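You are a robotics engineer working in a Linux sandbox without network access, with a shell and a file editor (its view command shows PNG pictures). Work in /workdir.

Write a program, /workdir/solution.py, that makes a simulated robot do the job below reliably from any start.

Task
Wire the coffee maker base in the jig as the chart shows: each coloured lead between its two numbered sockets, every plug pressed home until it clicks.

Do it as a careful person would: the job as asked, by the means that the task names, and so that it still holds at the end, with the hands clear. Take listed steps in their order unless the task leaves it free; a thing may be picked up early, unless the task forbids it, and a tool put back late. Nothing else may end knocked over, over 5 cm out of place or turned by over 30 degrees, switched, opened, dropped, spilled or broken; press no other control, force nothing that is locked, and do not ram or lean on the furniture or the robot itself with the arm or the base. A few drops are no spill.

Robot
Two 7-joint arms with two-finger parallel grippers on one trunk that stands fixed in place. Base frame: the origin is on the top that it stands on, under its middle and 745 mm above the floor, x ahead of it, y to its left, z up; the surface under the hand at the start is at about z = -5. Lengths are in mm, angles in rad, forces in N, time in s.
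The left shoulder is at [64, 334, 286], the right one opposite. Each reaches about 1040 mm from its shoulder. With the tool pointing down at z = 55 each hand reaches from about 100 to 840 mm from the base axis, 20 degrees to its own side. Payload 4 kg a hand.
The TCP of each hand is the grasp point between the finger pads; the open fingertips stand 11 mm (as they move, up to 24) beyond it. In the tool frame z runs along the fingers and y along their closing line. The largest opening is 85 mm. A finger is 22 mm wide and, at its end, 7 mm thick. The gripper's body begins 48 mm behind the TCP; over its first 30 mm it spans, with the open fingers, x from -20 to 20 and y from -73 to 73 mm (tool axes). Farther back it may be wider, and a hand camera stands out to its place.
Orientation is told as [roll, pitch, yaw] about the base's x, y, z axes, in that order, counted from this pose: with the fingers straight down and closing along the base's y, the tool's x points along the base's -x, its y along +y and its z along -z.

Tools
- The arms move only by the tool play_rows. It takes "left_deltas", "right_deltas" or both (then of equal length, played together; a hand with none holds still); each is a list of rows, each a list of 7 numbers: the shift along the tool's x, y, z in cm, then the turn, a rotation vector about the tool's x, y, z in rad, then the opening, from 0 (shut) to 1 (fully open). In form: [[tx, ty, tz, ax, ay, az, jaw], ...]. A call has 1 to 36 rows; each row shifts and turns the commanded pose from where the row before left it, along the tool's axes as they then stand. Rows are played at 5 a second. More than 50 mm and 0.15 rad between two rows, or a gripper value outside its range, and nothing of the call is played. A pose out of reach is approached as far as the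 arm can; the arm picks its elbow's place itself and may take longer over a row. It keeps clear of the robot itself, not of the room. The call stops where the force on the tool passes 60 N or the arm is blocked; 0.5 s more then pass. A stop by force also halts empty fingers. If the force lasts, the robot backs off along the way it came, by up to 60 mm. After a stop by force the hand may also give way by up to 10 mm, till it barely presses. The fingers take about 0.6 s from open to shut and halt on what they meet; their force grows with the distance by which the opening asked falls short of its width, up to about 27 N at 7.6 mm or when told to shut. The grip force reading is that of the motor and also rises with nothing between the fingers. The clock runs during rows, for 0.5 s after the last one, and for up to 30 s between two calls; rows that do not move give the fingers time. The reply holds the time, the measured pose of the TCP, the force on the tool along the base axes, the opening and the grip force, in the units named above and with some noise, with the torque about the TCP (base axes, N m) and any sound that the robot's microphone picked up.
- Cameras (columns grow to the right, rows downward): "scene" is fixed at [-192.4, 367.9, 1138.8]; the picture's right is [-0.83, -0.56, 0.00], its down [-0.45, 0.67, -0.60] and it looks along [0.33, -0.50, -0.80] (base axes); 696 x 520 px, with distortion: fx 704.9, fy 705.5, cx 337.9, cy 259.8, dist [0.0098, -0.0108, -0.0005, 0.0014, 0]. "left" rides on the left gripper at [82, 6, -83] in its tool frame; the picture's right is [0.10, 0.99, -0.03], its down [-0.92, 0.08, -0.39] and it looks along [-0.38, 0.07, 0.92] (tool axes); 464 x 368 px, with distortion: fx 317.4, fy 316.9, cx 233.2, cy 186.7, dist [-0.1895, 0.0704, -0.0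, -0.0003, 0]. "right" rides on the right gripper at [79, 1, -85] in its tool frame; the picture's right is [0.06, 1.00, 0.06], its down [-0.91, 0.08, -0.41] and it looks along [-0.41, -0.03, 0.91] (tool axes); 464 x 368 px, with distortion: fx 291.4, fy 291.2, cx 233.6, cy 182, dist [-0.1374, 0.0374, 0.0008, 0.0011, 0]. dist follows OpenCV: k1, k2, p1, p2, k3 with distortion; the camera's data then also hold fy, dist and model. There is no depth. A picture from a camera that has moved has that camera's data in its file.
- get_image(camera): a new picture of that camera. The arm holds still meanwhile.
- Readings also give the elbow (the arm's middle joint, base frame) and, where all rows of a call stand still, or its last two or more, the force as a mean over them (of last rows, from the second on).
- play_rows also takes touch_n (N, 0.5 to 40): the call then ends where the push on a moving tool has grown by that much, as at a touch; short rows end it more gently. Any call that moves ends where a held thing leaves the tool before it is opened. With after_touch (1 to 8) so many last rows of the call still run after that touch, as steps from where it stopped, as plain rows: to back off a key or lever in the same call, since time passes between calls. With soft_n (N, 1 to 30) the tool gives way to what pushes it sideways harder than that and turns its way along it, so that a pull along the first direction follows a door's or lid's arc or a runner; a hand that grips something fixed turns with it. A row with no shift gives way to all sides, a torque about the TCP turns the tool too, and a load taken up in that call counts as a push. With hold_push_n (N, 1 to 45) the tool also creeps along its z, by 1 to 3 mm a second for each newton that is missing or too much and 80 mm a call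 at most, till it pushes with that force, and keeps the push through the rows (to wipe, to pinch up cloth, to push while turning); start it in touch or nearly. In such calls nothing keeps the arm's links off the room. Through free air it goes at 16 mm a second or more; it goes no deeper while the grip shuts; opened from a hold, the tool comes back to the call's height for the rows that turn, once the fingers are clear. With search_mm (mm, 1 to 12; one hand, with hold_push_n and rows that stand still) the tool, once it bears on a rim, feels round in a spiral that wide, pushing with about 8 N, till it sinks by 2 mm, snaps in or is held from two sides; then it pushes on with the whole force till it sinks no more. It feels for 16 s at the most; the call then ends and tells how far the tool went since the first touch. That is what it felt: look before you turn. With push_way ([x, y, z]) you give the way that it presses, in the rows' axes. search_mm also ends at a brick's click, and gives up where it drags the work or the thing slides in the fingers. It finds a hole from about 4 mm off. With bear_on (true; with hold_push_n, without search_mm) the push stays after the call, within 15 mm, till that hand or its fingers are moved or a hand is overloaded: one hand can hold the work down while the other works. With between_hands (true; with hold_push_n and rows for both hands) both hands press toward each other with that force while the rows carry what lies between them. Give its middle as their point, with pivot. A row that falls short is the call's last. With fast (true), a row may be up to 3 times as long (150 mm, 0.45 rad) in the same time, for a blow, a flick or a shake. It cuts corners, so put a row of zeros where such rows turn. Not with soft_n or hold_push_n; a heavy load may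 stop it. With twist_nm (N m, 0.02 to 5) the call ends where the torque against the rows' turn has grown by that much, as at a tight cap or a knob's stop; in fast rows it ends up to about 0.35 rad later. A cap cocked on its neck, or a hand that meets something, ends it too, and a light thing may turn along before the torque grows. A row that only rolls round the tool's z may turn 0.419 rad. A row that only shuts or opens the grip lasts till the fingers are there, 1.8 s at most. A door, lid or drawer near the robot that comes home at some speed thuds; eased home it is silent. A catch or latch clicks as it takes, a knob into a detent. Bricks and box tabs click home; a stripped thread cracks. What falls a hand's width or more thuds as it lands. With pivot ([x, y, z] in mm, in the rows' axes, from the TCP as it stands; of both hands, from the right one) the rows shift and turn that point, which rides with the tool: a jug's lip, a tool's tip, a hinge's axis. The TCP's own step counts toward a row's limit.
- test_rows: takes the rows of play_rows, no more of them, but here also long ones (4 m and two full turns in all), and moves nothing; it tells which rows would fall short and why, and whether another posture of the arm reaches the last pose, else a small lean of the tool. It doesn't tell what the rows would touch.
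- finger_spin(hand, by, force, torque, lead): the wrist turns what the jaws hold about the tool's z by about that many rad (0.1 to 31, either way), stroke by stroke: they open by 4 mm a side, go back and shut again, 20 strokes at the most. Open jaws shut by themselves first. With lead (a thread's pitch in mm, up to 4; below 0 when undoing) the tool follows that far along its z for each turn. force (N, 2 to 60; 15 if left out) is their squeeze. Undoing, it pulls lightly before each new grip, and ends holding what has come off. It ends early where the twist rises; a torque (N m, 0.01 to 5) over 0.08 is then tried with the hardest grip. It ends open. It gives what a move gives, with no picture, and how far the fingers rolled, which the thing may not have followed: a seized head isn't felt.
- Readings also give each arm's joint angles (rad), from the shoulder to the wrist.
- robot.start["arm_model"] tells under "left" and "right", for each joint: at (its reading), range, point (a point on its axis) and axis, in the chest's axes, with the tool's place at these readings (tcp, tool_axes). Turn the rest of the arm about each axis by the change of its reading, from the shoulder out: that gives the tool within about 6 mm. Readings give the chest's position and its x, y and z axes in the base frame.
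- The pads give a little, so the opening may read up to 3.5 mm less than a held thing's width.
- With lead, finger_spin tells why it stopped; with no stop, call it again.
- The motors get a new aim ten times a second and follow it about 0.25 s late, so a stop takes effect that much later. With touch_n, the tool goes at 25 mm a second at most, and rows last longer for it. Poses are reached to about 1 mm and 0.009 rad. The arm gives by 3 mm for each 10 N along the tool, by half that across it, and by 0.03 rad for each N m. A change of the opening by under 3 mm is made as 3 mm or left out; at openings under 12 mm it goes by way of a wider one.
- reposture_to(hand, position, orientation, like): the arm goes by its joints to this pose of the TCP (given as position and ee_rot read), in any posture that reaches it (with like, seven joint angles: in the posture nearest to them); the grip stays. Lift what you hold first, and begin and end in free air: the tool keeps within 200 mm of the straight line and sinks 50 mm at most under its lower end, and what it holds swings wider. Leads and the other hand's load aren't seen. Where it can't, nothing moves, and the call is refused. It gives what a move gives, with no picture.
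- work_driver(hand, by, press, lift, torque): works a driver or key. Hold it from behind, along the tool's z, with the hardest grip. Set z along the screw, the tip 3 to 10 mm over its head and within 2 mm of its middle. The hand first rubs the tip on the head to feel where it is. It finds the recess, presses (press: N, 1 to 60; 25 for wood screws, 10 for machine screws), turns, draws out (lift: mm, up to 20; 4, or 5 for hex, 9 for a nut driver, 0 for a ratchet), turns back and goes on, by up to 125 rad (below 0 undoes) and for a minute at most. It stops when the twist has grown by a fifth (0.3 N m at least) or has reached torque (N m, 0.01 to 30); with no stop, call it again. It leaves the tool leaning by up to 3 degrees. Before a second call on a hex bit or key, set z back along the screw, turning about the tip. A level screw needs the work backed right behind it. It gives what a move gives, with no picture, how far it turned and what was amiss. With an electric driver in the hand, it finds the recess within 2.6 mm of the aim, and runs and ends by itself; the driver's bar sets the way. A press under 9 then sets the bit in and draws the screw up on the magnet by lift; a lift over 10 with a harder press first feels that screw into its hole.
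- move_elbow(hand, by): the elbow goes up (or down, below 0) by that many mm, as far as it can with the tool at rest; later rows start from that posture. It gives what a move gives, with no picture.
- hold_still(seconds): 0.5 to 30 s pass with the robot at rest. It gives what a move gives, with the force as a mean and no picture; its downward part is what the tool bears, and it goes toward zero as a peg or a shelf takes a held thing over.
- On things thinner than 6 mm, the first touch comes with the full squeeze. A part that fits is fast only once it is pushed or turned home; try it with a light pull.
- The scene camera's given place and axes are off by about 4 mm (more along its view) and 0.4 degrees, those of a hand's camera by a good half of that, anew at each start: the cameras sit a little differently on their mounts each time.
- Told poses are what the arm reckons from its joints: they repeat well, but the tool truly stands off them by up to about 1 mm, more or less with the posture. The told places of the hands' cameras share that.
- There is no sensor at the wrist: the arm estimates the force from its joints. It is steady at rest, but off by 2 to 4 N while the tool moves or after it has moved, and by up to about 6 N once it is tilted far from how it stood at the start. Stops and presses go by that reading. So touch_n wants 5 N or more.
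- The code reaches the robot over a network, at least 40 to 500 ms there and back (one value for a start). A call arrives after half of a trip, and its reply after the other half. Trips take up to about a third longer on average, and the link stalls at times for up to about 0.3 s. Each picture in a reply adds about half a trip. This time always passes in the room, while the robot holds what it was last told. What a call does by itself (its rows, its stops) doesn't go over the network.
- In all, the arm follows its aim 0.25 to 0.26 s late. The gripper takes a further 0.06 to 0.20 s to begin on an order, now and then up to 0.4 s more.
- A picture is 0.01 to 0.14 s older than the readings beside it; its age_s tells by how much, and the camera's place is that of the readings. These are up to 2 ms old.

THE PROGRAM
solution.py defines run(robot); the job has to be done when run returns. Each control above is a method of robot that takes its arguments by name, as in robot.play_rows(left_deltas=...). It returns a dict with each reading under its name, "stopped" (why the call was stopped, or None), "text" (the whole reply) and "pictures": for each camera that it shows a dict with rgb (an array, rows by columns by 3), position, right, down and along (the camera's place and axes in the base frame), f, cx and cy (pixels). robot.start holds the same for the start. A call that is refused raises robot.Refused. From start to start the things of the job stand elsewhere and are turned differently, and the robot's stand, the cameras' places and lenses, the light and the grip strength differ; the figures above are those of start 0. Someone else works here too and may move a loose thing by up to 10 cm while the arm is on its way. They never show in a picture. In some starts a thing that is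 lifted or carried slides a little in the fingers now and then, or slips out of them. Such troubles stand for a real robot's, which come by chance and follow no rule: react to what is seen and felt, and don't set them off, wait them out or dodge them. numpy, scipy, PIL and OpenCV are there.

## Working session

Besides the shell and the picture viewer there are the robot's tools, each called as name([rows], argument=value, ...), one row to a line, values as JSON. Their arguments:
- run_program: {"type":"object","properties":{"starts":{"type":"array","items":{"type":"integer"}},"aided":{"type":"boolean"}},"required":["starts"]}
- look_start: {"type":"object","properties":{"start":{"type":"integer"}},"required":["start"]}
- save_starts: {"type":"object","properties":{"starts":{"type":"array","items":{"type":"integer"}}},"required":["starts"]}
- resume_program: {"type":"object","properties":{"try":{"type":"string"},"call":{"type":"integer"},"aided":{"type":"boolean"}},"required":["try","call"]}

Start 0 reads:
clock: 0.0
left_position: [537.3, -79.1, 318.5]
left_ee_rot: [0.0, 0.0, 0.0]
left_ft_force: [0.0, 0.0, 0.0]
left_wrist_torque: [0.0, 0.0, 0.0]
left_width: 85.1
left_grasp_force: 0.0
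left_joint angles: [0.735, 0.871, 0.122, 0.471, -0.096, 1.801, 2.464]
left_elbow: [302.9, 117.9, 555.9]
right_position: [470.0, -492.9, 298.3]
right_ee_rot: [0.0, -0.001, 0.0]
right_ft_force: [0.0, 0.0, 0.0]
right_wrist_torque: [0.0, 0.0, 0.0]
right_width: 85.1
right_grasp_force: 0.1
right_joint angles: [0.176, 0.391, 0.82, 1.508, -0.288, 1.367, -2.478]
right_elbow: [222.9, -308.0, 673.1]
chest position: [-0.0, -0.0, 286.0]
chest axes: [[1.0, 0.0, 0.0], [0.0, 1.0, 0.0], [0.0, 0.0, 1.0]]
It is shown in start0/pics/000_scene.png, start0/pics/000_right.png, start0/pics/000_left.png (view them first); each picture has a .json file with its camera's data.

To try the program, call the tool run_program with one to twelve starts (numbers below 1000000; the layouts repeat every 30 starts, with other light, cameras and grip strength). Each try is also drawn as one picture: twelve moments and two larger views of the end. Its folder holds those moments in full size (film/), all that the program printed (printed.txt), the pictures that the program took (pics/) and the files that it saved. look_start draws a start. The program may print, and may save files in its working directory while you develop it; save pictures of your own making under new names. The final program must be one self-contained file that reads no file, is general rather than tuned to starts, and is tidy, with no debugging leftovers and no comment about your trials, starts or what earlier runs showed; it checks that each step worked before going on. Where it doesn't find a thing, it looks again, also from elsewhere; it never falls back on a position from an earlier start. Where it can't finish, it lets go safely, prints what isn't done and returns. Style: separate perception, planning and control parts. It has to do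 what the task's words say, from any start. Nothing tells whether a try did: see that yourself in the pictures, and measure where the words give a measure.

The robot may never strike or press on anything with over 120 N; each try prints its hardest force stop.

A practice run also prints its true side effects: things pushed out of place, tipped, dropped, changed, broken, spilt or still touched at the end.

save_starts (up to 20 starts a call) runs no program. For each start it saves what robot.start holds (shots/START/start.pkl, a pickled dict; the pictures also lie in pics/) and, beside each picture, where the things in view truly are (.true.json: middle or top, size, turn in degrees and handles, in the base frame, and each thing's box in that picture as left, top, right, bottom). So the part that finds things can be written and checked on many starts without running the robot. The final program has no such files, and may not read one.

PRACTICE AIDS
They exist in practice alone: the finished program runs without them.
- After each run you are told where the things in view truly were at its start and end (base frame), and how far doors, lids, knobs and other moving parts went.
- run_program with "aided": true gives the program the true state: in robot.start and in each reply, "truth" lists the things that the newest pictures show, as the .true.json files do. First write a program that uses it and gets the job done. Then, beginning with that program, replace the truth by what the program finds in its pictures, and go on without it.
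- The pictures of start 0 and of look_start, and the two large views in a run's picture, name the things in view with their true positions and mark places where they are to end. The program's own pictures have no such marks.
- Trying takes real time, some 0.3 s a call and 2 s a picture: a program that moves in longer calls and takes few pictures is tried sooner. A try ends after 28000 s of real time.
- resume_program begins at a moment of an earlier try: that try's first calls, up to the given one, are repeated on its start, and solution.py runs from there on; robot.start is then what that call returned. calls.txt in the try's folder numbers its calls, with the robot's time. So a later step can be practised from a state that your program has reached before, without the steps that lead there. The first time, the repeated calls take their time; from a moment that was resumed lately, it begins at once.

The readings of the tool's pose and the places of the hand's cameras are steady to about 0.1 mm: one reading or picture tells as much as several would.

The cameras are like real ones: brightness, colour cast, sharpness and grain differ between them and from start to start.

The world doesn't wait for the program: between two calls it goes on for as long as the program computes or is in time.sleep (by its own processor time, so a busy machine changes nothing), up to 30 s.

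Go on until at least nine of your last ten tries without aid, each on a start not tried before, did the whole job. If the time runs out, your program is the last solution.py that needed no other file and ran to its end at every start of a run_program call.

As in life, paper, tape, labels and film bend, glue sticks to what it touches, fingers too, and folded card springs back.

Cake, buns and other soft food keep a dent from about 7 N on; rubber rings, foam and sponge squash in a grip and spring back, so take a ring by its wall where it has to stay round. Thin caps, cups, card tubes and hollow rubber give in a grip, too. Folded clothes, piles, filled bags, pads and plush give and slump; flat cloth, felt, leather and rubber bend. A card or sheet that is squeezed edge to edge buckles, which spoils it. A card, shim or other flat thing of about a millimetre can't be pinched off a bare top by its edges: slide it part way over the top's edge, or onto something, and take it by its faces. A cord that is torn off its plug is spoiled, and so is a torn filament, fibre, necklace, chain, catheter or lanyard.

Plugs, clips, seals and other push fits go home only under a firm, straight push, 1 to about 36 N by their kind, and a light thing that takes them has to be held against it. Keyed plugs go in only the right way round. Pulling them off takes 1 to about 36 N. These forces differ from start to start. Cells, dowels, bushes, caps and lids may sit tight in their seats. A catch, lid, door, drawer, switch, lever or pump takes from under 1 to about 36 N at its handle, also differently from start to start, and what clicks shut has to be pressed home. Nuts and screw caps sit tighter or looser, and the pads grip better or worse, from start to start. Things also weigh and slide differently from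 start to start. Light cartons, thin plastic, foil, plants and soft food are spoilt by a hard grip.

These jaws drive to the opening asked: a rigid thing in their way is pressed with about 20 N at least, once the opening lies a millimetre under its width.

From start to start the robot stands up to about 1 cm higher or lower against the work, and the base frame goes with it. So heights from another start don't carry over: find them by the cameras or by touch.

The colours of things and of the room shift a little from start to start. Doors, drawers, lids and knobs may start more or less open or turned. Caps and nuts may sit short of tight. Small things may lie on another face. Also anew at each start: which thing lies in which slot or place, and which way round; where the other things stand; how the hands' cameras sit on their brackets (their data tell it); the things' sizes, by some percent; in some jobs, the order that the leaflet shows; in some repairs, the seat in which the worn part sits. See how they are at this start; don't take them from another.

```bash
cd /workdir; ls -laR . | head -50; cat start0/pics/*.json; nproc; python3 -V
```

```text
.:
total 16
drwxr-xr-x  4 agent agent 4096 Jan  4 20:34 .
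drwxr-xr-x 22 root  root  4096 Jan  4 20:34 ..
drwxr-xr-x  2 agent agent 4096 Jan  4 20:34 pics
drwxr-xr-x  3 agent agent 4096 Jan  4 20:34 start0

./pics:
total 8
drwxr-xr-x 2 agent agent 4096 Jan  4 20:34 .
drwxr-xr-x 4 agent agent 4096 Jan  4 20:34 ..

./start0:
total 12
drwxr-xr-x 3 agent agent 4096 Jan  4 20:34 .
drwxr-xr-x 4 agent agent 4096 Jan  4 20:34 ..
drwxr-xr-x 2 agent agent 4096 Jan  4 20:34 pics

./start0/pics:
total 1024
drwxr-xr-x 2 agent agent   4096 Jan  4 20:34 .
drwxr-xr-x 3 agent agent   4096 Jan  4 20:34 ..
-rw-r--r-- 1 agent agent    272 Jan  1  1970 000_left.json
-rw-r--r-- 1 agent agent 230879 Jan  1  1970 000_left.png
-rw-r--r-- 1 agent agent    274 Jan  1  1970 000_right.json
-rw-r--r-- 1 agent agent 228126 Jan  1  1970 000_right.png
-rw-r--r-- 1 agent agent    276 Jan  1  1970 000_scene.json
-rw-r--r-- 1 agent agent 561270 Jan  1  1970 000_scene.png
{"position": [455.6, -72.6, 400.6], "right": [-0.1039, 0.9942, 0.0299], "down": [0.9178, 0.0842, 0.3879], "along": [0.3831, 0.0678, -0.9212], "f": 317.4, "cx": 233.2, "cy": 186.7, "fy": 316.9, "dist": [-0.1895, 0.0704, -0.0, -0.0003, 0], "model": "radial", "age_s": 0.025}{"position": [390.3, -491.8, 383.6], "right": [-0.0567, 0.9968, -0.0567], "down": [0.91, 0.0749, 0.4078], "along": [0.4107, -0.0285, -0.9113], "f": 291.4, "cx": 233.6, "cy": 182.0, "fy": 291.2, "dist": [-0.1374, 0.0374, 0.0008, 0.0011, 0], "model": "radial", "age_s": 0.032}{"position": [-192.4, 367.9, 1138.8], "right": [-0.8306, -0.5569, 0.0], "down": [-0.4459, 0.665, -0.5991], "along": [0.3336, -0.4976, -0.8007], "f": 704.9, "cx": 337.9, "cy": 259.8, "fy": 705.5, "dist": [0.0098, -0.0108, -0.0005, 0.0014, 0], "model": "radial", "age_s": 0.042}2
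Python 3.13.15
```

View /workdir/start0/pics/000_scene.png

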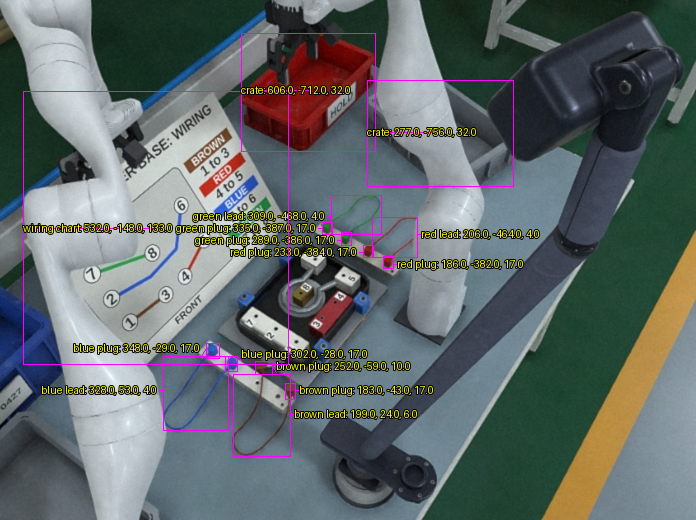

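View /workdir/start0/pics/000_right.png

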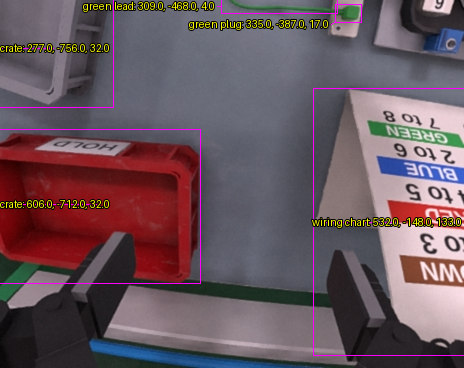

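View /workdir/start0/pics/000_left.png

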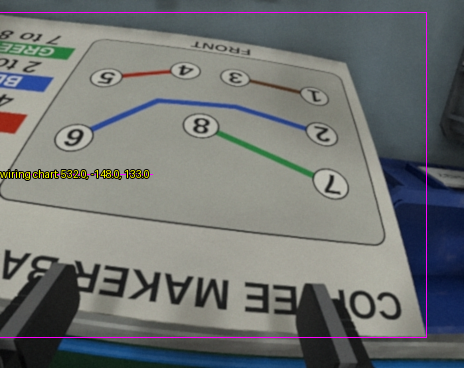

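save_starts(starts=[0,1,2,3,4,5,6,7,8,9,10,11,12,13,14,15,16,17,18,19])

```text
shots/0: start.pkl, pics/000_scene.true.json, pics/000_right.true.json, pics/000_left.true.json
shots/1: start.pkl, pics/000_scene.true.json, pics/000_right.true.json, pics/000_left.true.json
shots/2: start.pkl, pics/000_scene.true.json, pics/000_right.true.json, pics/000_left.true.json
shots/3: start.pkl, pics/000_scene.true.json, pics/000_right.true.json, pics/000_left.true.json
shots/4: start.pkl, pics/000_scene.true.json, pics/000_right.true.json, pics/000_left.true.json
shots/5: start.pkl, pics/000_scene.true.json, pics/000_right.true.json, pics/000_left.true.json
shots/6: start.pkl, pics/000_scene.true.json, pics/000_right.true.json, pics/000_left.true.json
shots/7: start.pkl, pics/000_scene.true.json, pics/000_right.true.json, pics/000_left.true.json
shots/8: start.pkl, 
shots/9: start.pkl, pics/000_scene.true.json, pics/000_right.true.json, pics/000_left.true.json
shots/10: start.pkl, pics/000_scene.true.json, pics/000_right.true.json, pics/000_left.true.json
shots/11: start.pkl, pics/000_scene.true.json, pics/000_right.true.json, pics/000_left.true.json
shots/12: start.pkl, pics/000_scene.true.json, pics/000_right.true.json, pics/000_left.true.json
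shots/13: start.pkl, pics/000_scene.true.json, pics/000_right.true.json, pics/000_left.true.json
shots/14: start.pkl, pics/000_scene.true.json, pics/000_right.true.json, pics/000_left.true.json
shots/15: start.pkl, pics/000_scene.true.json, pics/000_right.true.json, pics/000_left.true.json
shots/16: start.pkl, pics/000_scene.true.json, pics/000_right.true.json, pics/000_left.true.json
shots/17: start.pkl, pics/000_scene.true.json, pics/000_right.true.json, pics/000_left.true.json
shots/18: start.pkl, pics/000_scene.true.json, pics/000_right.true.json, pics/000_left.true.json
shots/19: start.pkl, pics/000_scene.true.json, pics/000_right.true.json, pics/000_left.true.json
```

```bash
cd /workdir; ls -R shots/0 shots/8; cat shots/0/pics/000_scene.true.json; echo; python3 -c "
import pickle
d=pickle.load(open('shots/0/start.pkl','rb'))
for k,v in d.items():
    if k=='pictures':
        for c,p in v.items(): print(c,{a:(b if a!='rgb' else b.shape) for a,b in p.items()})
    else: print(k,repr(v))
"; pip list 2>/dev/null
```

```text
shots/0:
pics
start.pkl

shots/0/pics:
000_left.json
000_left.png
000_left.true.json
000_right.json
000_right.png
000_right.true.json
000_scene.json
000_scene.png
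000_scene.true.json

shots/8:
pics
start.pkl

shots/8/pics:
000_left.json
000_left.png
000_right.json
000_right.png
000_scene.json
000_scene.png
{"time_s": 0.0, "things": [{"name": "brown lead", "centre": [199.0, 24.0, 6.0], "corners": [[247.0, -50.0, 12.0], [214.0, 79.0, -3.0], [178.0, 75.0, -3.0], [177.0, -34.0, 20.0]], "top_z": 21.0, "box": [233, 374, 290, 456]}, {"name": "brown plug", "centre": [183.0, -43.0, 17.0], "size": [14.0, 23.0, 31.0], "yaw": -149.0, "tilt": 2, "foot_top_z": [1.0, 32.0], "box": [285, 383, 295, 399]}, {"name": "brown plug", "centre": [252.0, -59.0, 10.0], "size": [14.0, 23.0, 31.0], "yaw": -57.0, "tilt": 89, "foot_top_z": [2.0, 19.0], "box": [255, 361, 272, 374]}, {"name": "blue lead", "centre": [328.0, 53.0, 4.0], "corners": [[349.0, -19.0, 19.0], [345.0, 108.0, -4.0], [310.0, 109.0, -4.0], [302.0, -17.0, 19.0]], "top_z": 21.0, "box": [163, 356, 228, 430]}, {"name": "blue plug", "centre": [302.0, -28.0, 17.0], "size": [14.0, 23.0, 31.0], "yaw": 178.0, "tilt": 0, "foot_top_z": [1.0, 32.0], "box": [225, 356, 237, 371]}, {"name": "blue plug", "centre": [348.0, -29.0, 17.0], "size": [14.0, 23.0, 31.0], "yaw": 178.0, "tilt": 0, "foot_top_z": [1.0, 32.0], "box": [206, 343, 219, 358]}, {"name": "red lead", "centre": [206.0, -464.0, 4.0], "corners": [[221.0, -517.0, -4.0], [232.0, -394.0, 19.0], [186.0, -392.0, 19.0], [186.0, -518.0, -4.0]], "top_z": 21.0, "box": [372, 217, 417, 257]}, {"name": "red plug", "centre": [186.0, -382.0, 17.0], "size": [14.0, 23.0, 31.0], "yaw": -2.0, "tilt": 0, "foot_top_z": [1.0, 32.0], "box": [383, 256, 393, 268]}, {"name": "red plug", "centre": [233.0, -384.0, 17.0], "size": [14.0, 23.0, 31.0], "yaw": -2.0, "tilt": 0, "foot_top_z": [1.0, 32.0], "box": [363, 245, 373, 257]}, {"name": "green lead", "centre": [309.0, -468.0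, 4.0], "corners": [[322.0, -525.0, -4.0], [335.0, -398.0, 19.0], [288.0, -396.0, 19.0], [292.0, -522.0, -4.0]], "top_z": 21.0, "box": [331, 195, 381, 234]}, {"name": "green plug", "centre": [289.0, -386.0, 17.0], "size": [14.0, 23.0, 31.0], "yaw": -2.0, "tilt": 0, "foot_top_z": [1.0, 32.0], "box": [341, 232, 351, 245]}, {"name": "green plug", "centre": [335.0, -387.0, 17.0], "size": [14.0, 23.0, 31.0], "yaw": -2.0, "tilt": 0, "foot_top_z": [1.0, 32.0], "box": [322, 222, 332, 234]}, {"name": "wiring chart", "centre": [532.0, -148.0, 133.0], "size": [439.0, 201.0, 278.0], "yaw": -93.0, "tilt": 0, "foot_top_z": [-5.0, 272.0], "box": [23, 91, 288, 364]}, {"name": "crate", "centre": [606.0, -712.0, 32.0], "size": [313.0, 188.0, 74.0], "yaw": -91.0, "tilt": 0, "foot_top_z": [-5.0, 69.0], "box": [241, 33, 375, 151]}, {"name": "crate", "centre": [277.0, -756.0, 32.0], "size": [313.0, 188.0, 74.0], "yaw": -17.0, "tilt": 0, "foot_top_z": [-5.0, 69.0], "box": [367, 80, 513, 186]}]}
stopped None
text 'clock: 0.0\nleft_position: [537.3, -79.1, 318.5]\nleft_ee_rot: [0.0, 0.0, 0.0]\nleft_ft_force: [0.0, 0.0, 0.0]\nleft_wrist_torque: [0.0, 0.0, 0.0]\nleft_width: 85.1\nleft_grasp_force: 0.0\nleft_joint angles: [0.735, 0.871, 0.122, 0.471, -0.096, 1.801, 2.464]\nleft_elbow: [302.9, 117.9, 555.9]\nright_position: [470.0, -492.9, 298.3]\nright_ee_rot: [0.0, -0.001, 0.0]\nright_ft_force: [0.0, 0.0, 0.0]\nright_wrist_torque: [0.0, 0.0, 0.0]\nright_width: 85.1\nright_grasp_force: 0.1\nright_joint angles: [0.176, 0.391, 0.82, 1.508, -0.288, 1.367, -2.478]\nright_elbow: [222.9, -308.0, 673.1]\nchest position: [-0.0, -0.0, 286.0]\nchest axes: [[1.0, 0.0, 0.0], [0.0, 1.0, 0.0], [0.0, 0.0, 1.0]]'
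clock 0.0
left_position [537.3, -79.1, 318.5]
left_ee_rot [0.0, 0.0, 0.0]
left_ft_force [0.0, 0.0, 0.0]
left_wrist_torque [0.0, 0.0, 0.0]
left_width 85.1
left_grasp_force 0.0
left_joint angles [0.735, 0.871, 0.122, 0.471, -0.096, 1.801, 2.464]
left_elbow [302.9, 117.9, 555.9]
right_position [470.0, -492.9, 298.3]
right_ee_rot [0.0, -0.001, 0.0]
right_ft_force [0.0, 0.0, 0.0]
right_wrist_torque [0.0, 0.0, 0.0]
right_width 85.1
right_grasp_force 0.1
right_joint angles [0.176, 0.391, 0.82, 1.508, -0.288, 1.367, -2.478]
right_elbow [222.9, -308.0, 673.1]
chest position [-0.0, -0.0, 286.0]
chest axes [[1.0, 0.0, 0.0], [0.0, 1.0, 0.0], [0.0, 0.0, 1.0]]
scene {'position': array([-192.4,  367.9, 1138.8]), 'right': array([-0.8306, -0.5569,  0.    ]), 'down': array([-0.4459,  0.665 , -0.5991]), 'along': array([ 0.3336, -0.4976, -0.8007]), 'f': 704.9, 'cx': 337.9, 'cy': 259.8, 'fy': 705.5, 'dist': array([ 0.0098, -0.0108, -0.0005,  0.0014,  0.    ]), 'model': 'radial', 'age_s': 0.042, 'rgb': (520, 696, 3)}
right {'position': array([ 390.3, -491.8,  383.6]), 'right': array([-0.0567,  0.9968, -0.0567]), 'down': array([0.91  , 0.0749, 0.4078]), 'along': array([ 0.4107, -0.0285, -0.9113]), 'f': 291.4, 'cx': 233.6, 'cy': 182.0, 'fy': 291.2, 'dist': array([-0.1374,  0.0374,  0.0008,  0.0011,  0.    ]), 'model': 'radial', 'age_s': 0.032, 'rgb': (368, 464, 3)}
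left {'position': array([455.6, -72.6, 400.6]), 'right': array([-0.1039,  0.9942,  0.0299]), 'down': array([0.9178, 0.0842, 0.3879]), 'along': array([ 0.3831,  0.0678, -0.9212]), 'f': 317.4, 'cx': 233.2, 'cy': 186.7, 'fy': 316.9, 'dist': array([-0.1895,  0.0704, -0.    , -0.0003,  0.    ]), 'model': 'radial', 'age_s': 0.025, 'rgb': (368, 464, 3)}
arm_model {'left': {'at': [0.73443, 0.87057, 0.12235, 0.47159, -0.09582, 1.8017, 2.46475], 'range': [[-3.05433, 3.05433], [-2.19911, 2.19911], [-3.05433, 3.05433], [0.03491, 2.53073], [-3.05433, 3.05433], [-2.04204, 2.04204], [-3.05433, 3.05433]], 'point': [[60.0, 330.0, -128.3], [63.6, 334.0, 0.0], [187.3, 230.9, 135.6], [302.8, 118.0, 270.6], [457.0, -14.2, 317.8], [537.2, -78.9, 342.0], [537.2, -79.1, 174.6]], 'axis': [[0.0, 0.0, -1.0], [0.6702, 0.7422, 0.0], [0.5675, -0.5125, 0.6444], [0.6068, 0.7893, 0.0934], [0.7584, -0.6101, 0.2292], [0.6268, 0.7792, 0.0003], [0.0005, 0.0, -1.0]], 'slides': [False, False, False, False, False, False, False], 'tcp': [537.3, -79.1, 32.5], 'tool_axes': [[-1.0, 0.0005, -0.0005], [0.0005, 1.0, 0.0], [0.0005, 0.0, -1.0]]}, 'right': {'at': [0.17645, 0.39095, 0.81961, 1.50849, -0.28868, 1.36624, -2.47767], 'range': [[-3.05433, 3.05433], [-2.19911, 2.19911], [-3.05433, 3.05433], [0.03491, 2.53073], [-3.05433, 3.05433], [-2.04204, 2.04204], [-3.05433, 3.05433]], 'point': [[60.0, -330.0, -128.3], [60.9, -335.3, 0.0], [141.0, -327.5, 194.5], [223.4, -308.4, 387.3], [387.7, -429.1, 343.4], [469.5, -492.9, 322.0], [469.8, -492.8, 154.5]], 'axis': [[0.0, 0.0, 1.0], [-0.1755, 0.9845, 0.0], [-0.3752, -0.0669, -0.9245], [0.5454, 0.7905, -0.2786], [-0.7714, 0.6035, 0.2021], [0.6162, 0.7876, 0.0003], [-0.0011, 0.0005, 1.0]], 'slides': [False, False, False, False, False, False, False], 'tcp': [469.9, -492.9, 12.5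], 'tool_axes': [[-1.0, 0.0, -0.0011], [0.0, 1.0, -0.0005], [0.0011, -0.0005, -1.0]]}}
```

```bash
cd /workdir; mkdir -p dev; cat > dev/mont.py <<'E'
import sys,cv2,numpy as np
def mont(ims,cols,scale=1):
    h=max(i.shape[0] for i in ims); w=max(i.shape[1] for i in ims)
    rows=(len(ims)+cols-1)//cols
    o=np.zeros((rows*h,cols*w,3),np.uint8)
    for k,i in enumerate(ims):
        if i.ndim==2: i=cv2.cvtColor(i,cv2.COLOR_GRAY2BGR)
        o[k//cols*h:k//cols*h+i.shape[0],k%cols*w:k%cols*w+i.shape[1]]=i
    if scale!=1:o=cv2.resize(o,None,fx=scale,fy=scale,interpolation=cv2.INTER_CUBIC if scale>1 else cv2.INTER_AREA)
    return o
if __name__=='__main__':
    cv2.imwrite(sys.argv[1],mont([cv2.imread(f) for f in sys.argv[4:]],int(sys.argv[2]),float(sys.argv[3])))
E
python3 dev/mont.py dev/m1.png 3 1 shots/{1,2,3,4,5,6}/pics/000_scene.png
python3 dev/mont.py dev/m2.png 3 1 shots/{7,8,9,10,11,12}/pics/000_scene.png
python3 -c "
import cv2,scipy,numpy;print(cv2.__version__,scipy.__version__,numpy.__version__)
i=cv2.imread('shots/0/pics/000_scene.png')[180:470,140:440]
cv2.imwrite('dev/z.png',cv2.resize(i,None,fx=4,fy=4,interpolation=cv2.INTER_CUBIC))"; fc-list | head -30
```

```text
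4.12.0 1.16.1 2.3.5bash: fc-list: command not found
```

View /workdir/dev/m1.png

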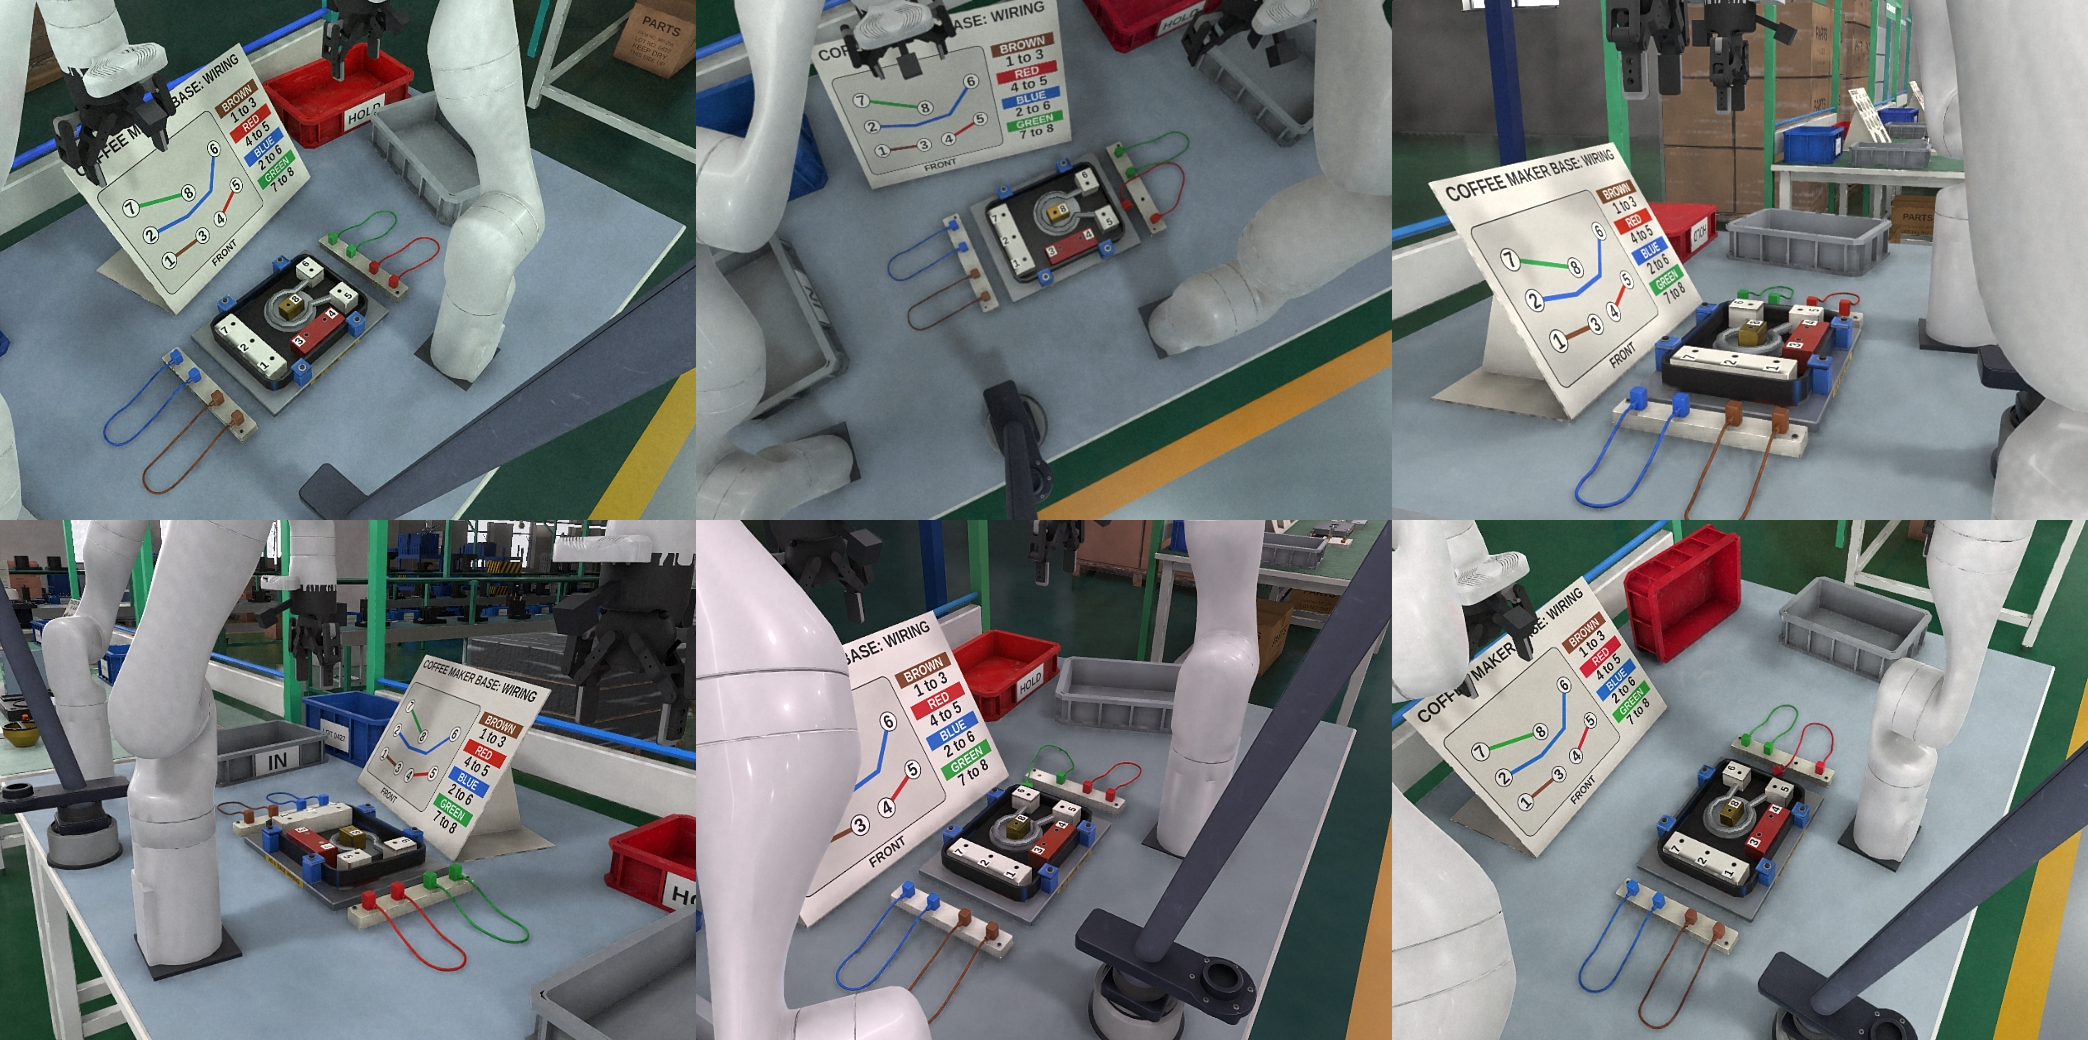

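View /workdir/dev/m2.png

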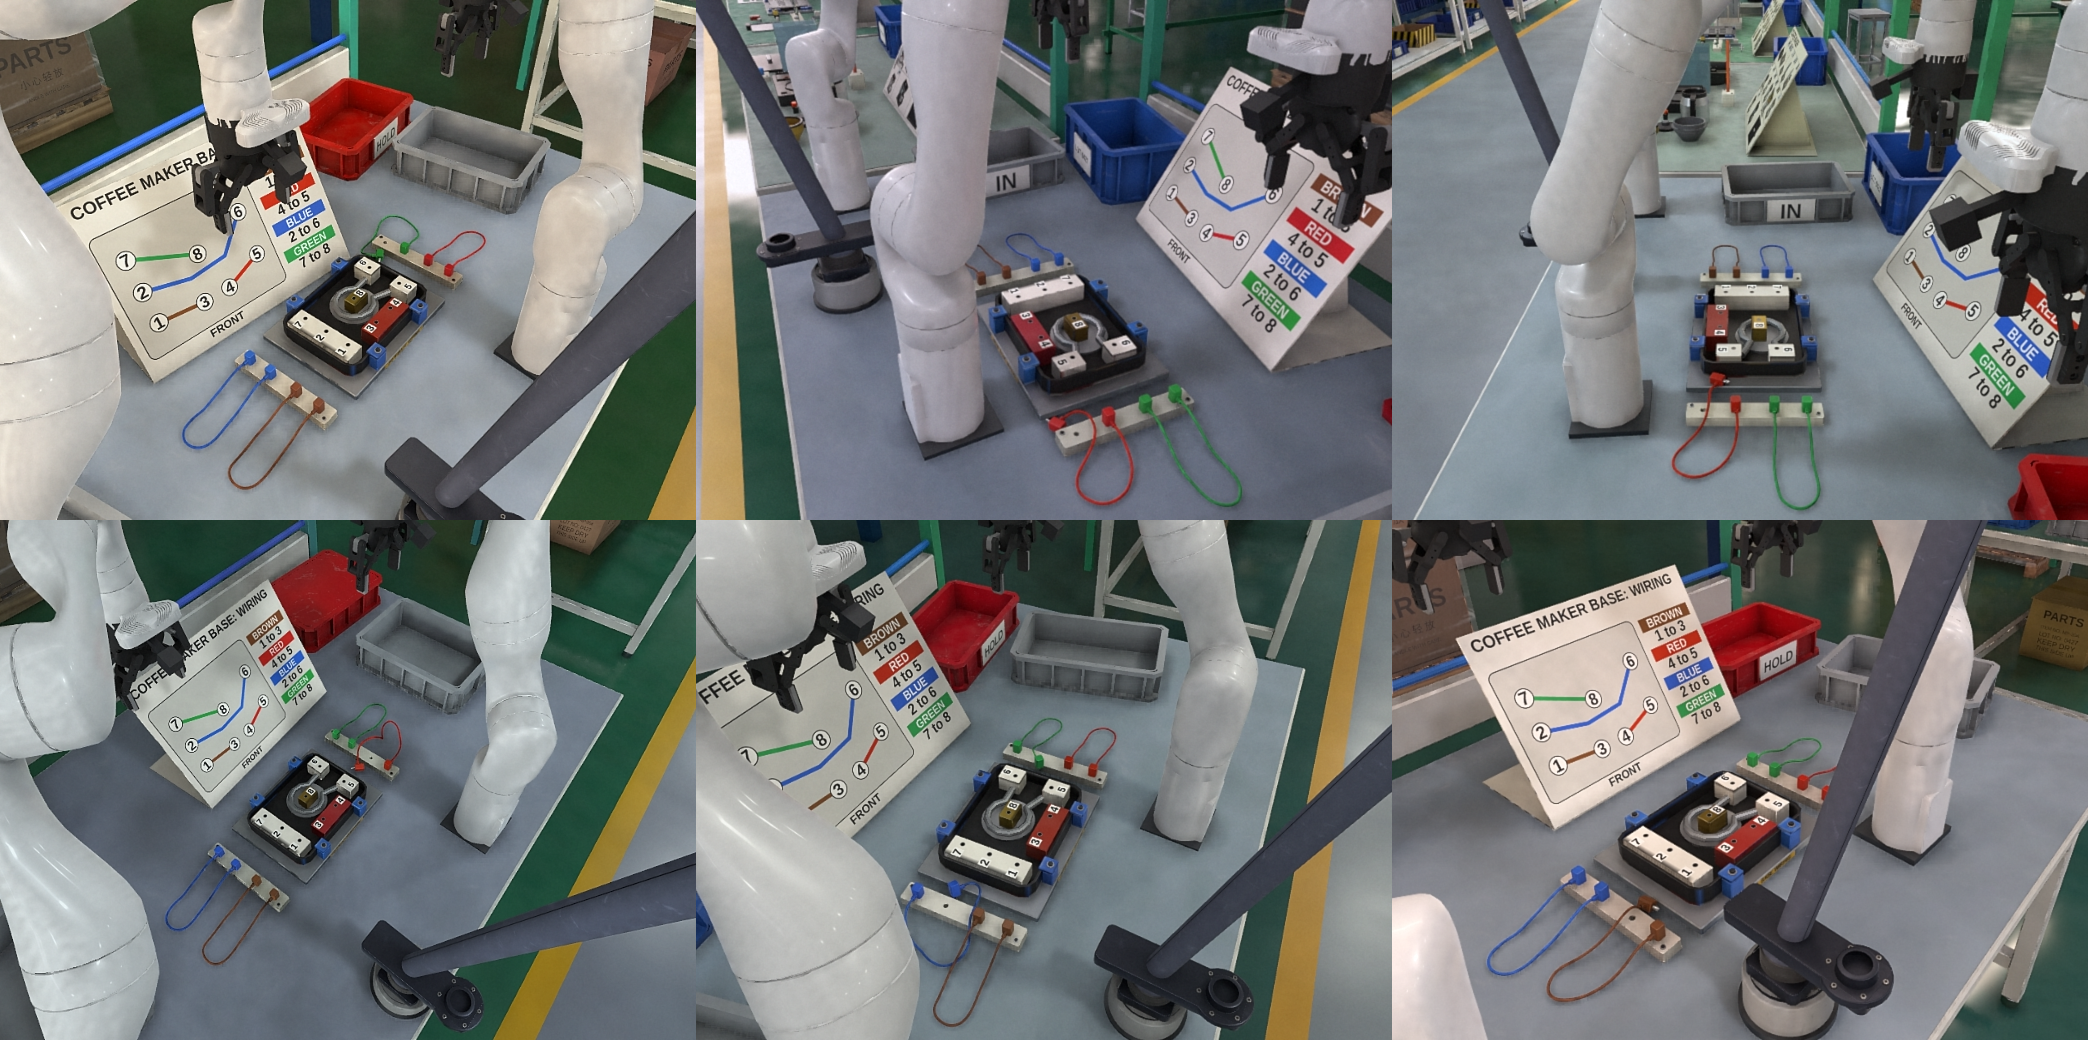

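View /workdir/dev/z.png

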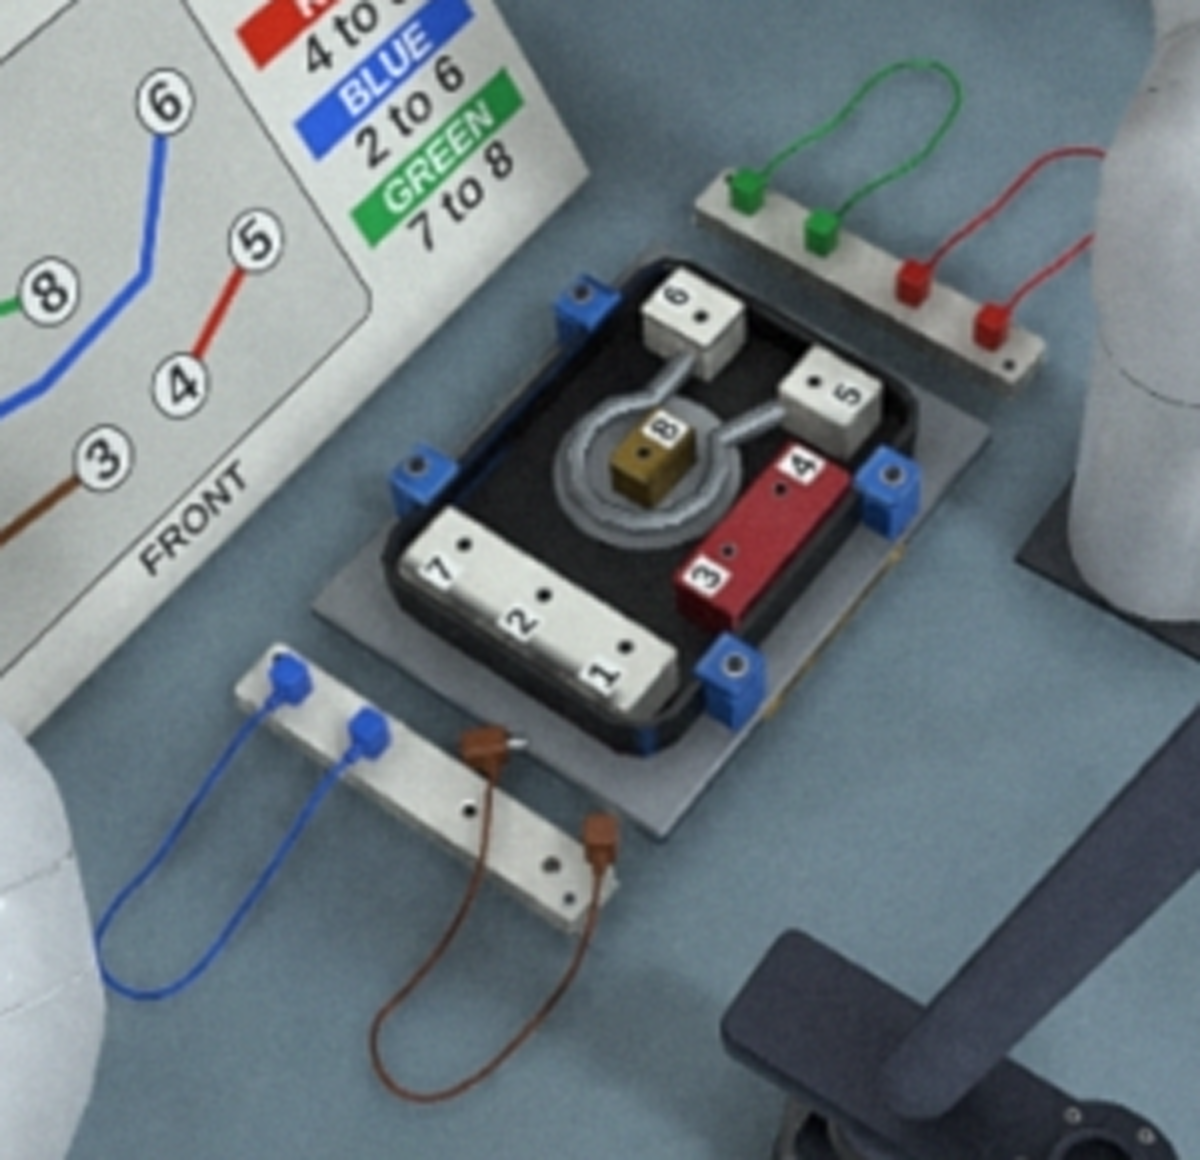

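save_starts(starts=[8,20,21,22,23,24,25,26,27,28,29])

```text
shots/8: start.pkl, 
shots/20: start.pkl, pics/000_scene.true.json, pics/000_right.true.json, pics/000_left.true.json
shots/21: start.pkl, pics/000_scene.true.json, pics/000_right.true.json, pics/000_left.true.json
shots/22: start.pkl, pics/000_scene.true.json, pics/000_right.true.json, pics/000_left.true.json
shots/23: start.pkl, pics/000_scene.true.json, pics/000_right.true.json, pics/000_left.true.json
shots/24: start.pkl, pics/000_scene.true.json, pics/000_right.true.json, pics/000_left.true.json
shots/25: start.pkl, pics/000_scene.true.json, pics/000_right.true.json, pics/000_left.true.json
shots/26: start.pkl, pics/000_scene.true.json, pics/000_right.true.json, pics/000_left.true.json
shots/27: start.pkl, pics/000_scene.true.json, pics/000_right.true.json, pics/000_left.true.json
shots/28: start.pkl, pics/000_scene.true.json, pics/000_right.true.json, pics/000_left.true.json
shots/29: start.pkl, pics/000_scene.true.json, pics/000_right.true.json, pics/000_left.true.json
```

```bash
cd /workdir; python3 dev/mont.py dev/m1.png 3 1 shots/{13,14,15,16,17,18,19,20,21}/pics/000_scene.png
python3 dev/mont.py dev/m2.png 3 1 shots/{22,23,24,25,26,27,28,29}/pics/000_scene.png
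cat > dev/st.py <<'E'
import json,pickle,os
for s in range(30):
    d=pickle.load(open(f'shots/{s}/start.pkl','rb'))
    print(s,d['left_position'],d['right_position'],d['left_ee_rot'],d['right_ee_rot'], [ (d['pictures'][c]['f'],d['pictures'][c]['rgb'].shape[:2],d['pictures'][c]['model']) for c in ('left','right','scene')])
    f=f'shots/{s}/pics/000_scene.true.json'
    if not os.path.exists(f): continue
    for t in json.load(open(f))['things']:
        if 'plug' in t['name'] and (t['tilt']>0) or 'chart' in t['name']: print('    ',t['name'],t['centre'],t['size'],t['yaw'],t['tilt'],t['foot_top_z'])
E
python3 dev/st.py
```

```text
0 [537.3, -79.1, 318.5] [470.0, -492.9, 298.3] [0.0, 0.0, 0.0] [0.0, -0.001, 0.0] [(317.4, (368, 464), 'radial'), (291.4, (368, 464), 'radial'), (704.9, (520, 696), 'radial')]
     brown plug [183.0, -43.0, 17.0] [14.0, 23.0, 31.0] -149.0 2 [1.0, 32.0]
     brown plug [252.0, -59.0, 10.0] [14.0, 23.0, 31.0] -57.0 89 [2.0, 19.0]
     wiring chart [532.0, -148.0, 133.0] [439.0, 201.0, 278.0] -93.0 0 [-5.0, 272.0]
1 [452.0, -82.1, 342.2] [454.9, -528.5, 277.9] [0.0, 0.002, 0.0] [-0.002, -0.002, 0.0] [(311.6, (368, 464), 'radial'), (322.6, (368, 464), 'radial'), (586.8, (520, 696), 'radial')]
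     wiring chart [588.0, -263.0, 130.0] [414.0, 190.0, 262.0] -80.0 0 [0.0, 261.0]
2 [540.7, -50.6, 305.7] [380.1, -469.3, 334.6] [0.0, 0.002, -0.002] [0.0, 0.0, 0.004] [(355.1, (368, 464), 'radial'), (350.5, (368, 464), 'radial'), (537.5, (520, 696), 'radial')]
     red plug [308.0, -340.0, 9.0] [15.0, 23.0, 31.0] 99.0 33 [-9.0, 27.0]
     wiring chart [587.0, -100.0, 125.0] [407.0, 186.0, 257.0] -96.0 0 [-4.0, 253.0]
3 [376.0, -8.0, 343.3] [404.7, -417.0, 303.7] [0.0, 0.0, 0.0] [0.0, 0.0, 0.0] [(353.9, (368, 464), 'radial'), (332.6, (368, 464), 'radial'), (689.5, (520, 696), 'radial')]
     wiring chart [557.0, -205.0, 120.0] [402.0, 184.0, 254.0] -95.0 0 [-7.0, 247.0]
4 [372.7, -49.6, 252.1] [412.7, -629.2, 294.1] [0.0, 0.0, 0.0] [0.0, 0.0, -0.002] [(348.3, (368, 464), 'radial'), (358.2, (368, 464), 'radial'), (662.2, (520, 696), 'radial')]
     wiring chart [612.0, -110.0, 127.0] [414.0, 190.0, 262.0] -99.0 0 [-4.0, 257.0]
5 [458.7, -35.1, 359.9] [399.6, -483.3, 329.8] [0.0, -0.002, 0.0] [0.0, 0.0, 0.0] [(358.7, (368, 464), 'radial'), (304.5, (368, 464), 'radial'), (610.0, (520, 696), 'radial')]
     green plug [349.0, -306.0, 7.0] [14.0, 21.0, 29.0] 115.0 90 [-2.0, 16.0]
     wiring chart [506.0, -108.0, 137.0] [441.0, 202.0, 279.0] -93.0 0 [-2.0, 277.0]
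6 [537.2, -75.2, 300.4] [164.8, -653.8, 334.4] [-0.002, 0.002, -0.002] [0.0, -0.002, -0.002] [(314.7, (368, 464), 'radial'), (342.8, (368, 464), 'radial'), (605.1, (520, 696), 'radial')]
     red plug [273.0, -360.0, 6.0] [14.0, 22.0, 30.0] 32.0 81 [-7.0, 19.0]
     wiring chart [613.0, -183.0, 119.0] [395.0, 181.0, 250.0] -83.0 0 [-6.0, 244.0]
7 [373.0, -49.9, 267.0] [408.9, -533.7, 299.5] [0.0, 0.0, 0.0] [0.0, 0.0, 0.0] [(340.9, (368, 464), 'radial'), (319.9, (368, 464), 'radial'), (592.5, (520, 696), 'radial')]
     green plug [395.0, -313.0, 0.0] [13.0, 21.0, 28.0] 147.0 85 [-9.0, 8.0]
     wiring chart [530.0, -80.0, 119.0] [403.0, 185.0, 255.0] -92.0 0 [-8.0, 247.0]
8 [376.1, -7.4, 347.2] [405.0, -507.7, 312.9] [0.0, 0.0, 0.0] [-0.002, -0.004, -0.002] [(326.1, (368, 464), 'radial'), (301.0, (368, 464), 'radial'), (640.1, (520, 696), 'radial')]
9 [536.1, -88.8, 259.1] [450.7, -607.6, 293.6] [0.0, 0.0, 0.0] [0.0, 0.0, 0.004] [(324.0, (368, 464), 'radial'), (349.1, (368, 464), 'radial'), (644.1, (520, 696), 'radial')]
     red plug [210.0, -306.0, 11.0] [13.0, 21.0, 28.0] 57.0 90 [4.0, 17.0]
     wiring chart [618.0, -220.0, 126.0] [421.0, 193.0, 266.0] -84.0 0 [-7.0, 259.0]
10 [542.1, -38.4, 289.2] [419.8, -453.1, 326.3] [0.0, 0.0, -0.002] [0.0, -0.002, -0.002] [(372.1, (368, 464), 'radial'), (352.7, (368, 464), 'radial'), (495.0, (520, 696), 'radial')]
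     red plug [324.0, -284.0, 7.0] [13.0, 21.0, 28.0] 136.0 90 [-2.0, 15.0]
     wiring chart [589.0, -207.0, 121.0] [391.0, 179.0, 247.0] -85.0 0 [-2.0, 245.0]
11 [459.3, -12.1, 361.3] [483.0, -500.3, 266.4] [-0.002, 0.0, 0.0] [0.0, 0.0, 0.0] [(315.4, (368, 464), 'radial'), (314.5, (368, 464), 'radial'), (593.7, (520, 696), 'radial')]
     blue plug [314.0, -24.0, 11.0] [15.0, 23.0, 31.0] -30.0 25 [-7.0, 29.0]
     green plug [333.0, -325.0, 19.0] [15.0, 23.0, 31.0] 51.0 2 [3.0, 35.0]
     wiring chart [628.0, -158.0, 138.0] [448.0, 205.0, 283.0] -93.0 0 [-3.0, 280.0]
12 [543.6, 8.5, 323.2] [418.4, -436.5, 265.4] [0.002, 0.002, 0.002] [0.0, 0.0, 0.0] [(325.3, (368, 464), 'radial'), (340.2, (368, 464), 'radial'), (677.5, (520, 696), 'radial')]
     brown plug [215.0, 17.0, 2.0] [14.0, 22.0, 30.0] -79.0 90 [-9.0, 14.0]
     wiring chart [543.0, -198.0, 122.0] [414.0, 190.0, 262.0] -87.0 0 [-9.0, 253.0]
13 [459.9, -15.3, 359.2] [424.3, -526.8, 298.6] [-0.002, -0.002, 0.0] [0.0, 0.002, 0.002] [(313.4, (368, 464), 'radial'), (339.3, (368, 464), 'radial'), (606.4, (520, 696), 'radial')]
     wiring chart [638.0, -124.0, 123.0] [407.0, 187.0, 257.0] -83.0 0 [-5.0, 252.0]
14 [450.9, -90.4, 246.7] [420.0, -596.0, 262.3] [-0.001, 0.0, 0.0] [0.0, 0.0, 0.0] [(341.4, (368, 464), 'radial'), (348.7, (368, 464), 'radial'), (650.4, (520, 696), 'radial')]
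     wiring chart [515.0, -219.0, 132.0] [442.0, 203.0, 279.0] -99.0 0 [-8.0, 271.0]
15 [537.9, -77.8, 289.9] [417.7, -502.2, 332.4] [0.0, 0.0, 0.002] [0.0, -0.002, 0.002] [(344.6, (368, 464), 'radial'), (326.6, (368, 464), 'radial'), (467.8, (520, 696), 'radial')]
     wiring chart [512.0, -27.0, 116.0] [390.0, 179.0, 246.0] -89.0 0 [-7.0, 239.0]
16 [459.8, 9.0, 357.5] [430.9, -455.7, 259.2] [0.002, 0.0, 0.0] [0.0, -0.002, 0.0] [(307.7, (368, 464), 'radial'), (340.8, (368, 464), 'radial'), (588.8, (520, 696), 'radial')]
     wiring chart [621.0, -139.0, 133.0] [434.0, 199.0, 274.0] -90.0 0 [-4.0, 270.0]
17 [542.5, -26.1, 321.8] [508.4, -491.3, 262.3] [0.0, 0.0, 0.0] [-0.002, 0.0, 0.0] [(318.8, (368, 464), 'radial'), (345.8, (368, 464), 'radial'), (589.1, (520, 696), 'radial')]
     blue plug [365.0, 11.0, 4.0] [14.0, 22.0, 29.0] -41.0 90 [-6.0, 14.0]
     wiring chart [661.0, -142.0, 137.0] [453.0, 208.0, 286.0] -71.0 0 [-6.0, 280.0]
18 [376.1, -10.3, 349.0] [403.4, -479.5, 299.4] [0.0, 0.0, -0.002] [0.0, 0.002, -0.002] [(326.6, (368, 464), 'radial'), (349.1, (368, 464), 'radial'), (625.9, (520, 696), 'radial')]
     blue plug [345.0, -130.0, 16.0] [15.0, 23.0, 31.0] 132.0 1 [0.0, 31.0]
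     wiring chart [554.0, -262.0, 136.0] [451.0, 207.0, 285.0] -81.0 0 [-7.0, 278.0]
19 [374.5, -36.1, 344.7] [505.3, -529.3, 267.3] [0.0, 0.0, 0.0] [0.0, 0.0, 0.0] [(378.8, (368, 464), 'radial'), (363.9, (368, 464), 'radial'), (698.0, (520, 696), 'radial')]
     red plug [273.0, -318.0, 3.0] [14.0, 23.0, 30.0] -93.0 90 [-7.0, 13.0]
     wiring chart [596.0, -263.0, 116.0] [389.0, 178.0, 246.0] -105.0 0 [-7.0, 239.0]
20 [538.0, -75.5, 304.2] [392.9, -488.6, 293.3] [0.0, 0.0, -0.002] [0.0, 0.0, 0.0] [(297.5, (368, 464), 'radial'), (303.2, (368, 464), 'radial'), (593.8, (520, 696), 'radial')]
     green plug [359.0, -313.0, 11.0] [14.0, 23.0, 31.0] 102.0 32 [-8.0, 31.0]
     wiring chart [596.0, -141.0, 142.0] [451.0, 207.0, 285.0] -74.0 0 [-1.0, 284.0]
21 [539.8, -64.9, 321.2] [419.9, -465.9, 273.5] [0.0, 0.0, 0.001] [-0.002, 0.002, 0.0] [(358.6, (368, 464), 'radial'), (317.0, (368, 464), 'radial'), (422.6, (520, 696), 'radial')]
     wiring chart [631.0, -94.0, 131.0] [421.0, 193.0, 266.0] -99.0 0 [-2.0, 264.0]
22 [540.8, -53.8, 333.0] [396.4, -486.5, 306.0] [0.0, 0.0, 0.0] [-0.002, -0.002, 0.002] [(337.1, (368, 464), 'radial'), (308.7, (368, 464), 'radial'), (624.9, (520, 696), 'radial')]
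     wiring chart [503.0, -365.0, 116.0] [393.0, 180.0, 248.0] -73.0 0 [-9.0, 240.0]
23 [542.1, 33.2, 306.2] [396.7, -422.4, 356.6] [0.002, 0.002, -0.002] [-0.003, 0.002, -0.002] [(300.4, (368, 464), 'radial'), (310.5, (368, 464), 'radial'), (589.0, (520, 696), 'radial')]
     wiring chart [541.0, -7.0, 129.0] [419.0, 192.0, 265.0] -94.0 0 [-3.0, 261.0]
24 [459.5, -9.6, 360.9] [376.7, -460.6, 339.8] [-0.002, 0.0, 0.0] [0.0, 0.0, 0.0] [(328.2, (368, 464), 'radial'), (365.4, (368, 464), 'radial'), (719.1, (520, 696), 'radial')]
     blue plug [390.0, -77.0, 10.0] [13.0, 21.0, 28.0] -87.0 88 [-1.0, 21.0]
     wiring chart [560.0, -219.0, 123.0] [394.0, 181.0, 249.0] -100.0 0 [-1.0, 248.0]
25 [451.2, -89.0, 278.6] [407.1, -632.9, 314.9] [0.0, 0.0, 0.0] [0.0, -0.002, 0.0] [(310.4, (368, 464), 'radial'), (326.7, (368, 464), 'radial'), (726.3, (520, 696), 'radial')]
     wiring chart [601.0, -222.0, 123.0] [411.0, 189.0, 260.0] -85.0 0 [-7.0, 253.0]
26 [369.0, -74.7, 339.0] [335.9, -514.6, 256.2] [0.0, 0.0, 0.0] [0.0, 0.0, 0.0] [(316.9, (368, 464), 'radial'), (345.1, (368, 464), 'radial'), (712.0, (520, 696), 'radial')]
     wiring chart [619.0, -120.0, 130.0] [437.0, 200.0, 276.0] -106.0 0 [-8.0, 268.0]
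27 [459.6, -19.2, 361.5] [412.3, -485.4, 321.8] [0.0, 0.0, 0.0] [0.0, 0.0, 0.0] [(302.9, (368, 464), 'radial'), (340.9, (368, 464), 'radial'), (550.8, (520, 696), 'radial')]
     wiring chart [641.0, -291.0, 122.0] [395.0, 181.0, 250.0] -108.0 0 [-3.0, 247.0]
28 [459.4, -24.1, 360.4] [455.3, -598.3, 277.7] [0.0, 0.0, 0.0] [0.002, 0.002, 0.002] [(298.6, (368, 464), 'radial'), (344.3, (368, 464), 'radial'), (719.1, (520, 696), 'radial')]
     wiring chart [619.0, -122.0, 133.0] [427.0, 196.0, 270.0] -83.0 0 [-2.0, 268.0]
29 [375.1, -30.1, 261.7] [470.8, -479.3, 267.4] [0.0, 0.0, 0.0] [0.0, -0.002, 0.002] [(358.9, (368, 464), 'radial'), (328.9, (368, 464), 'radial'), (621.5, (520, 696), 'radial')]
     wiring chart [586.0, -80.0, 116.0] [395.0, 181.0, 250.0] -70.0 0 [-9.0, 241.0]
```

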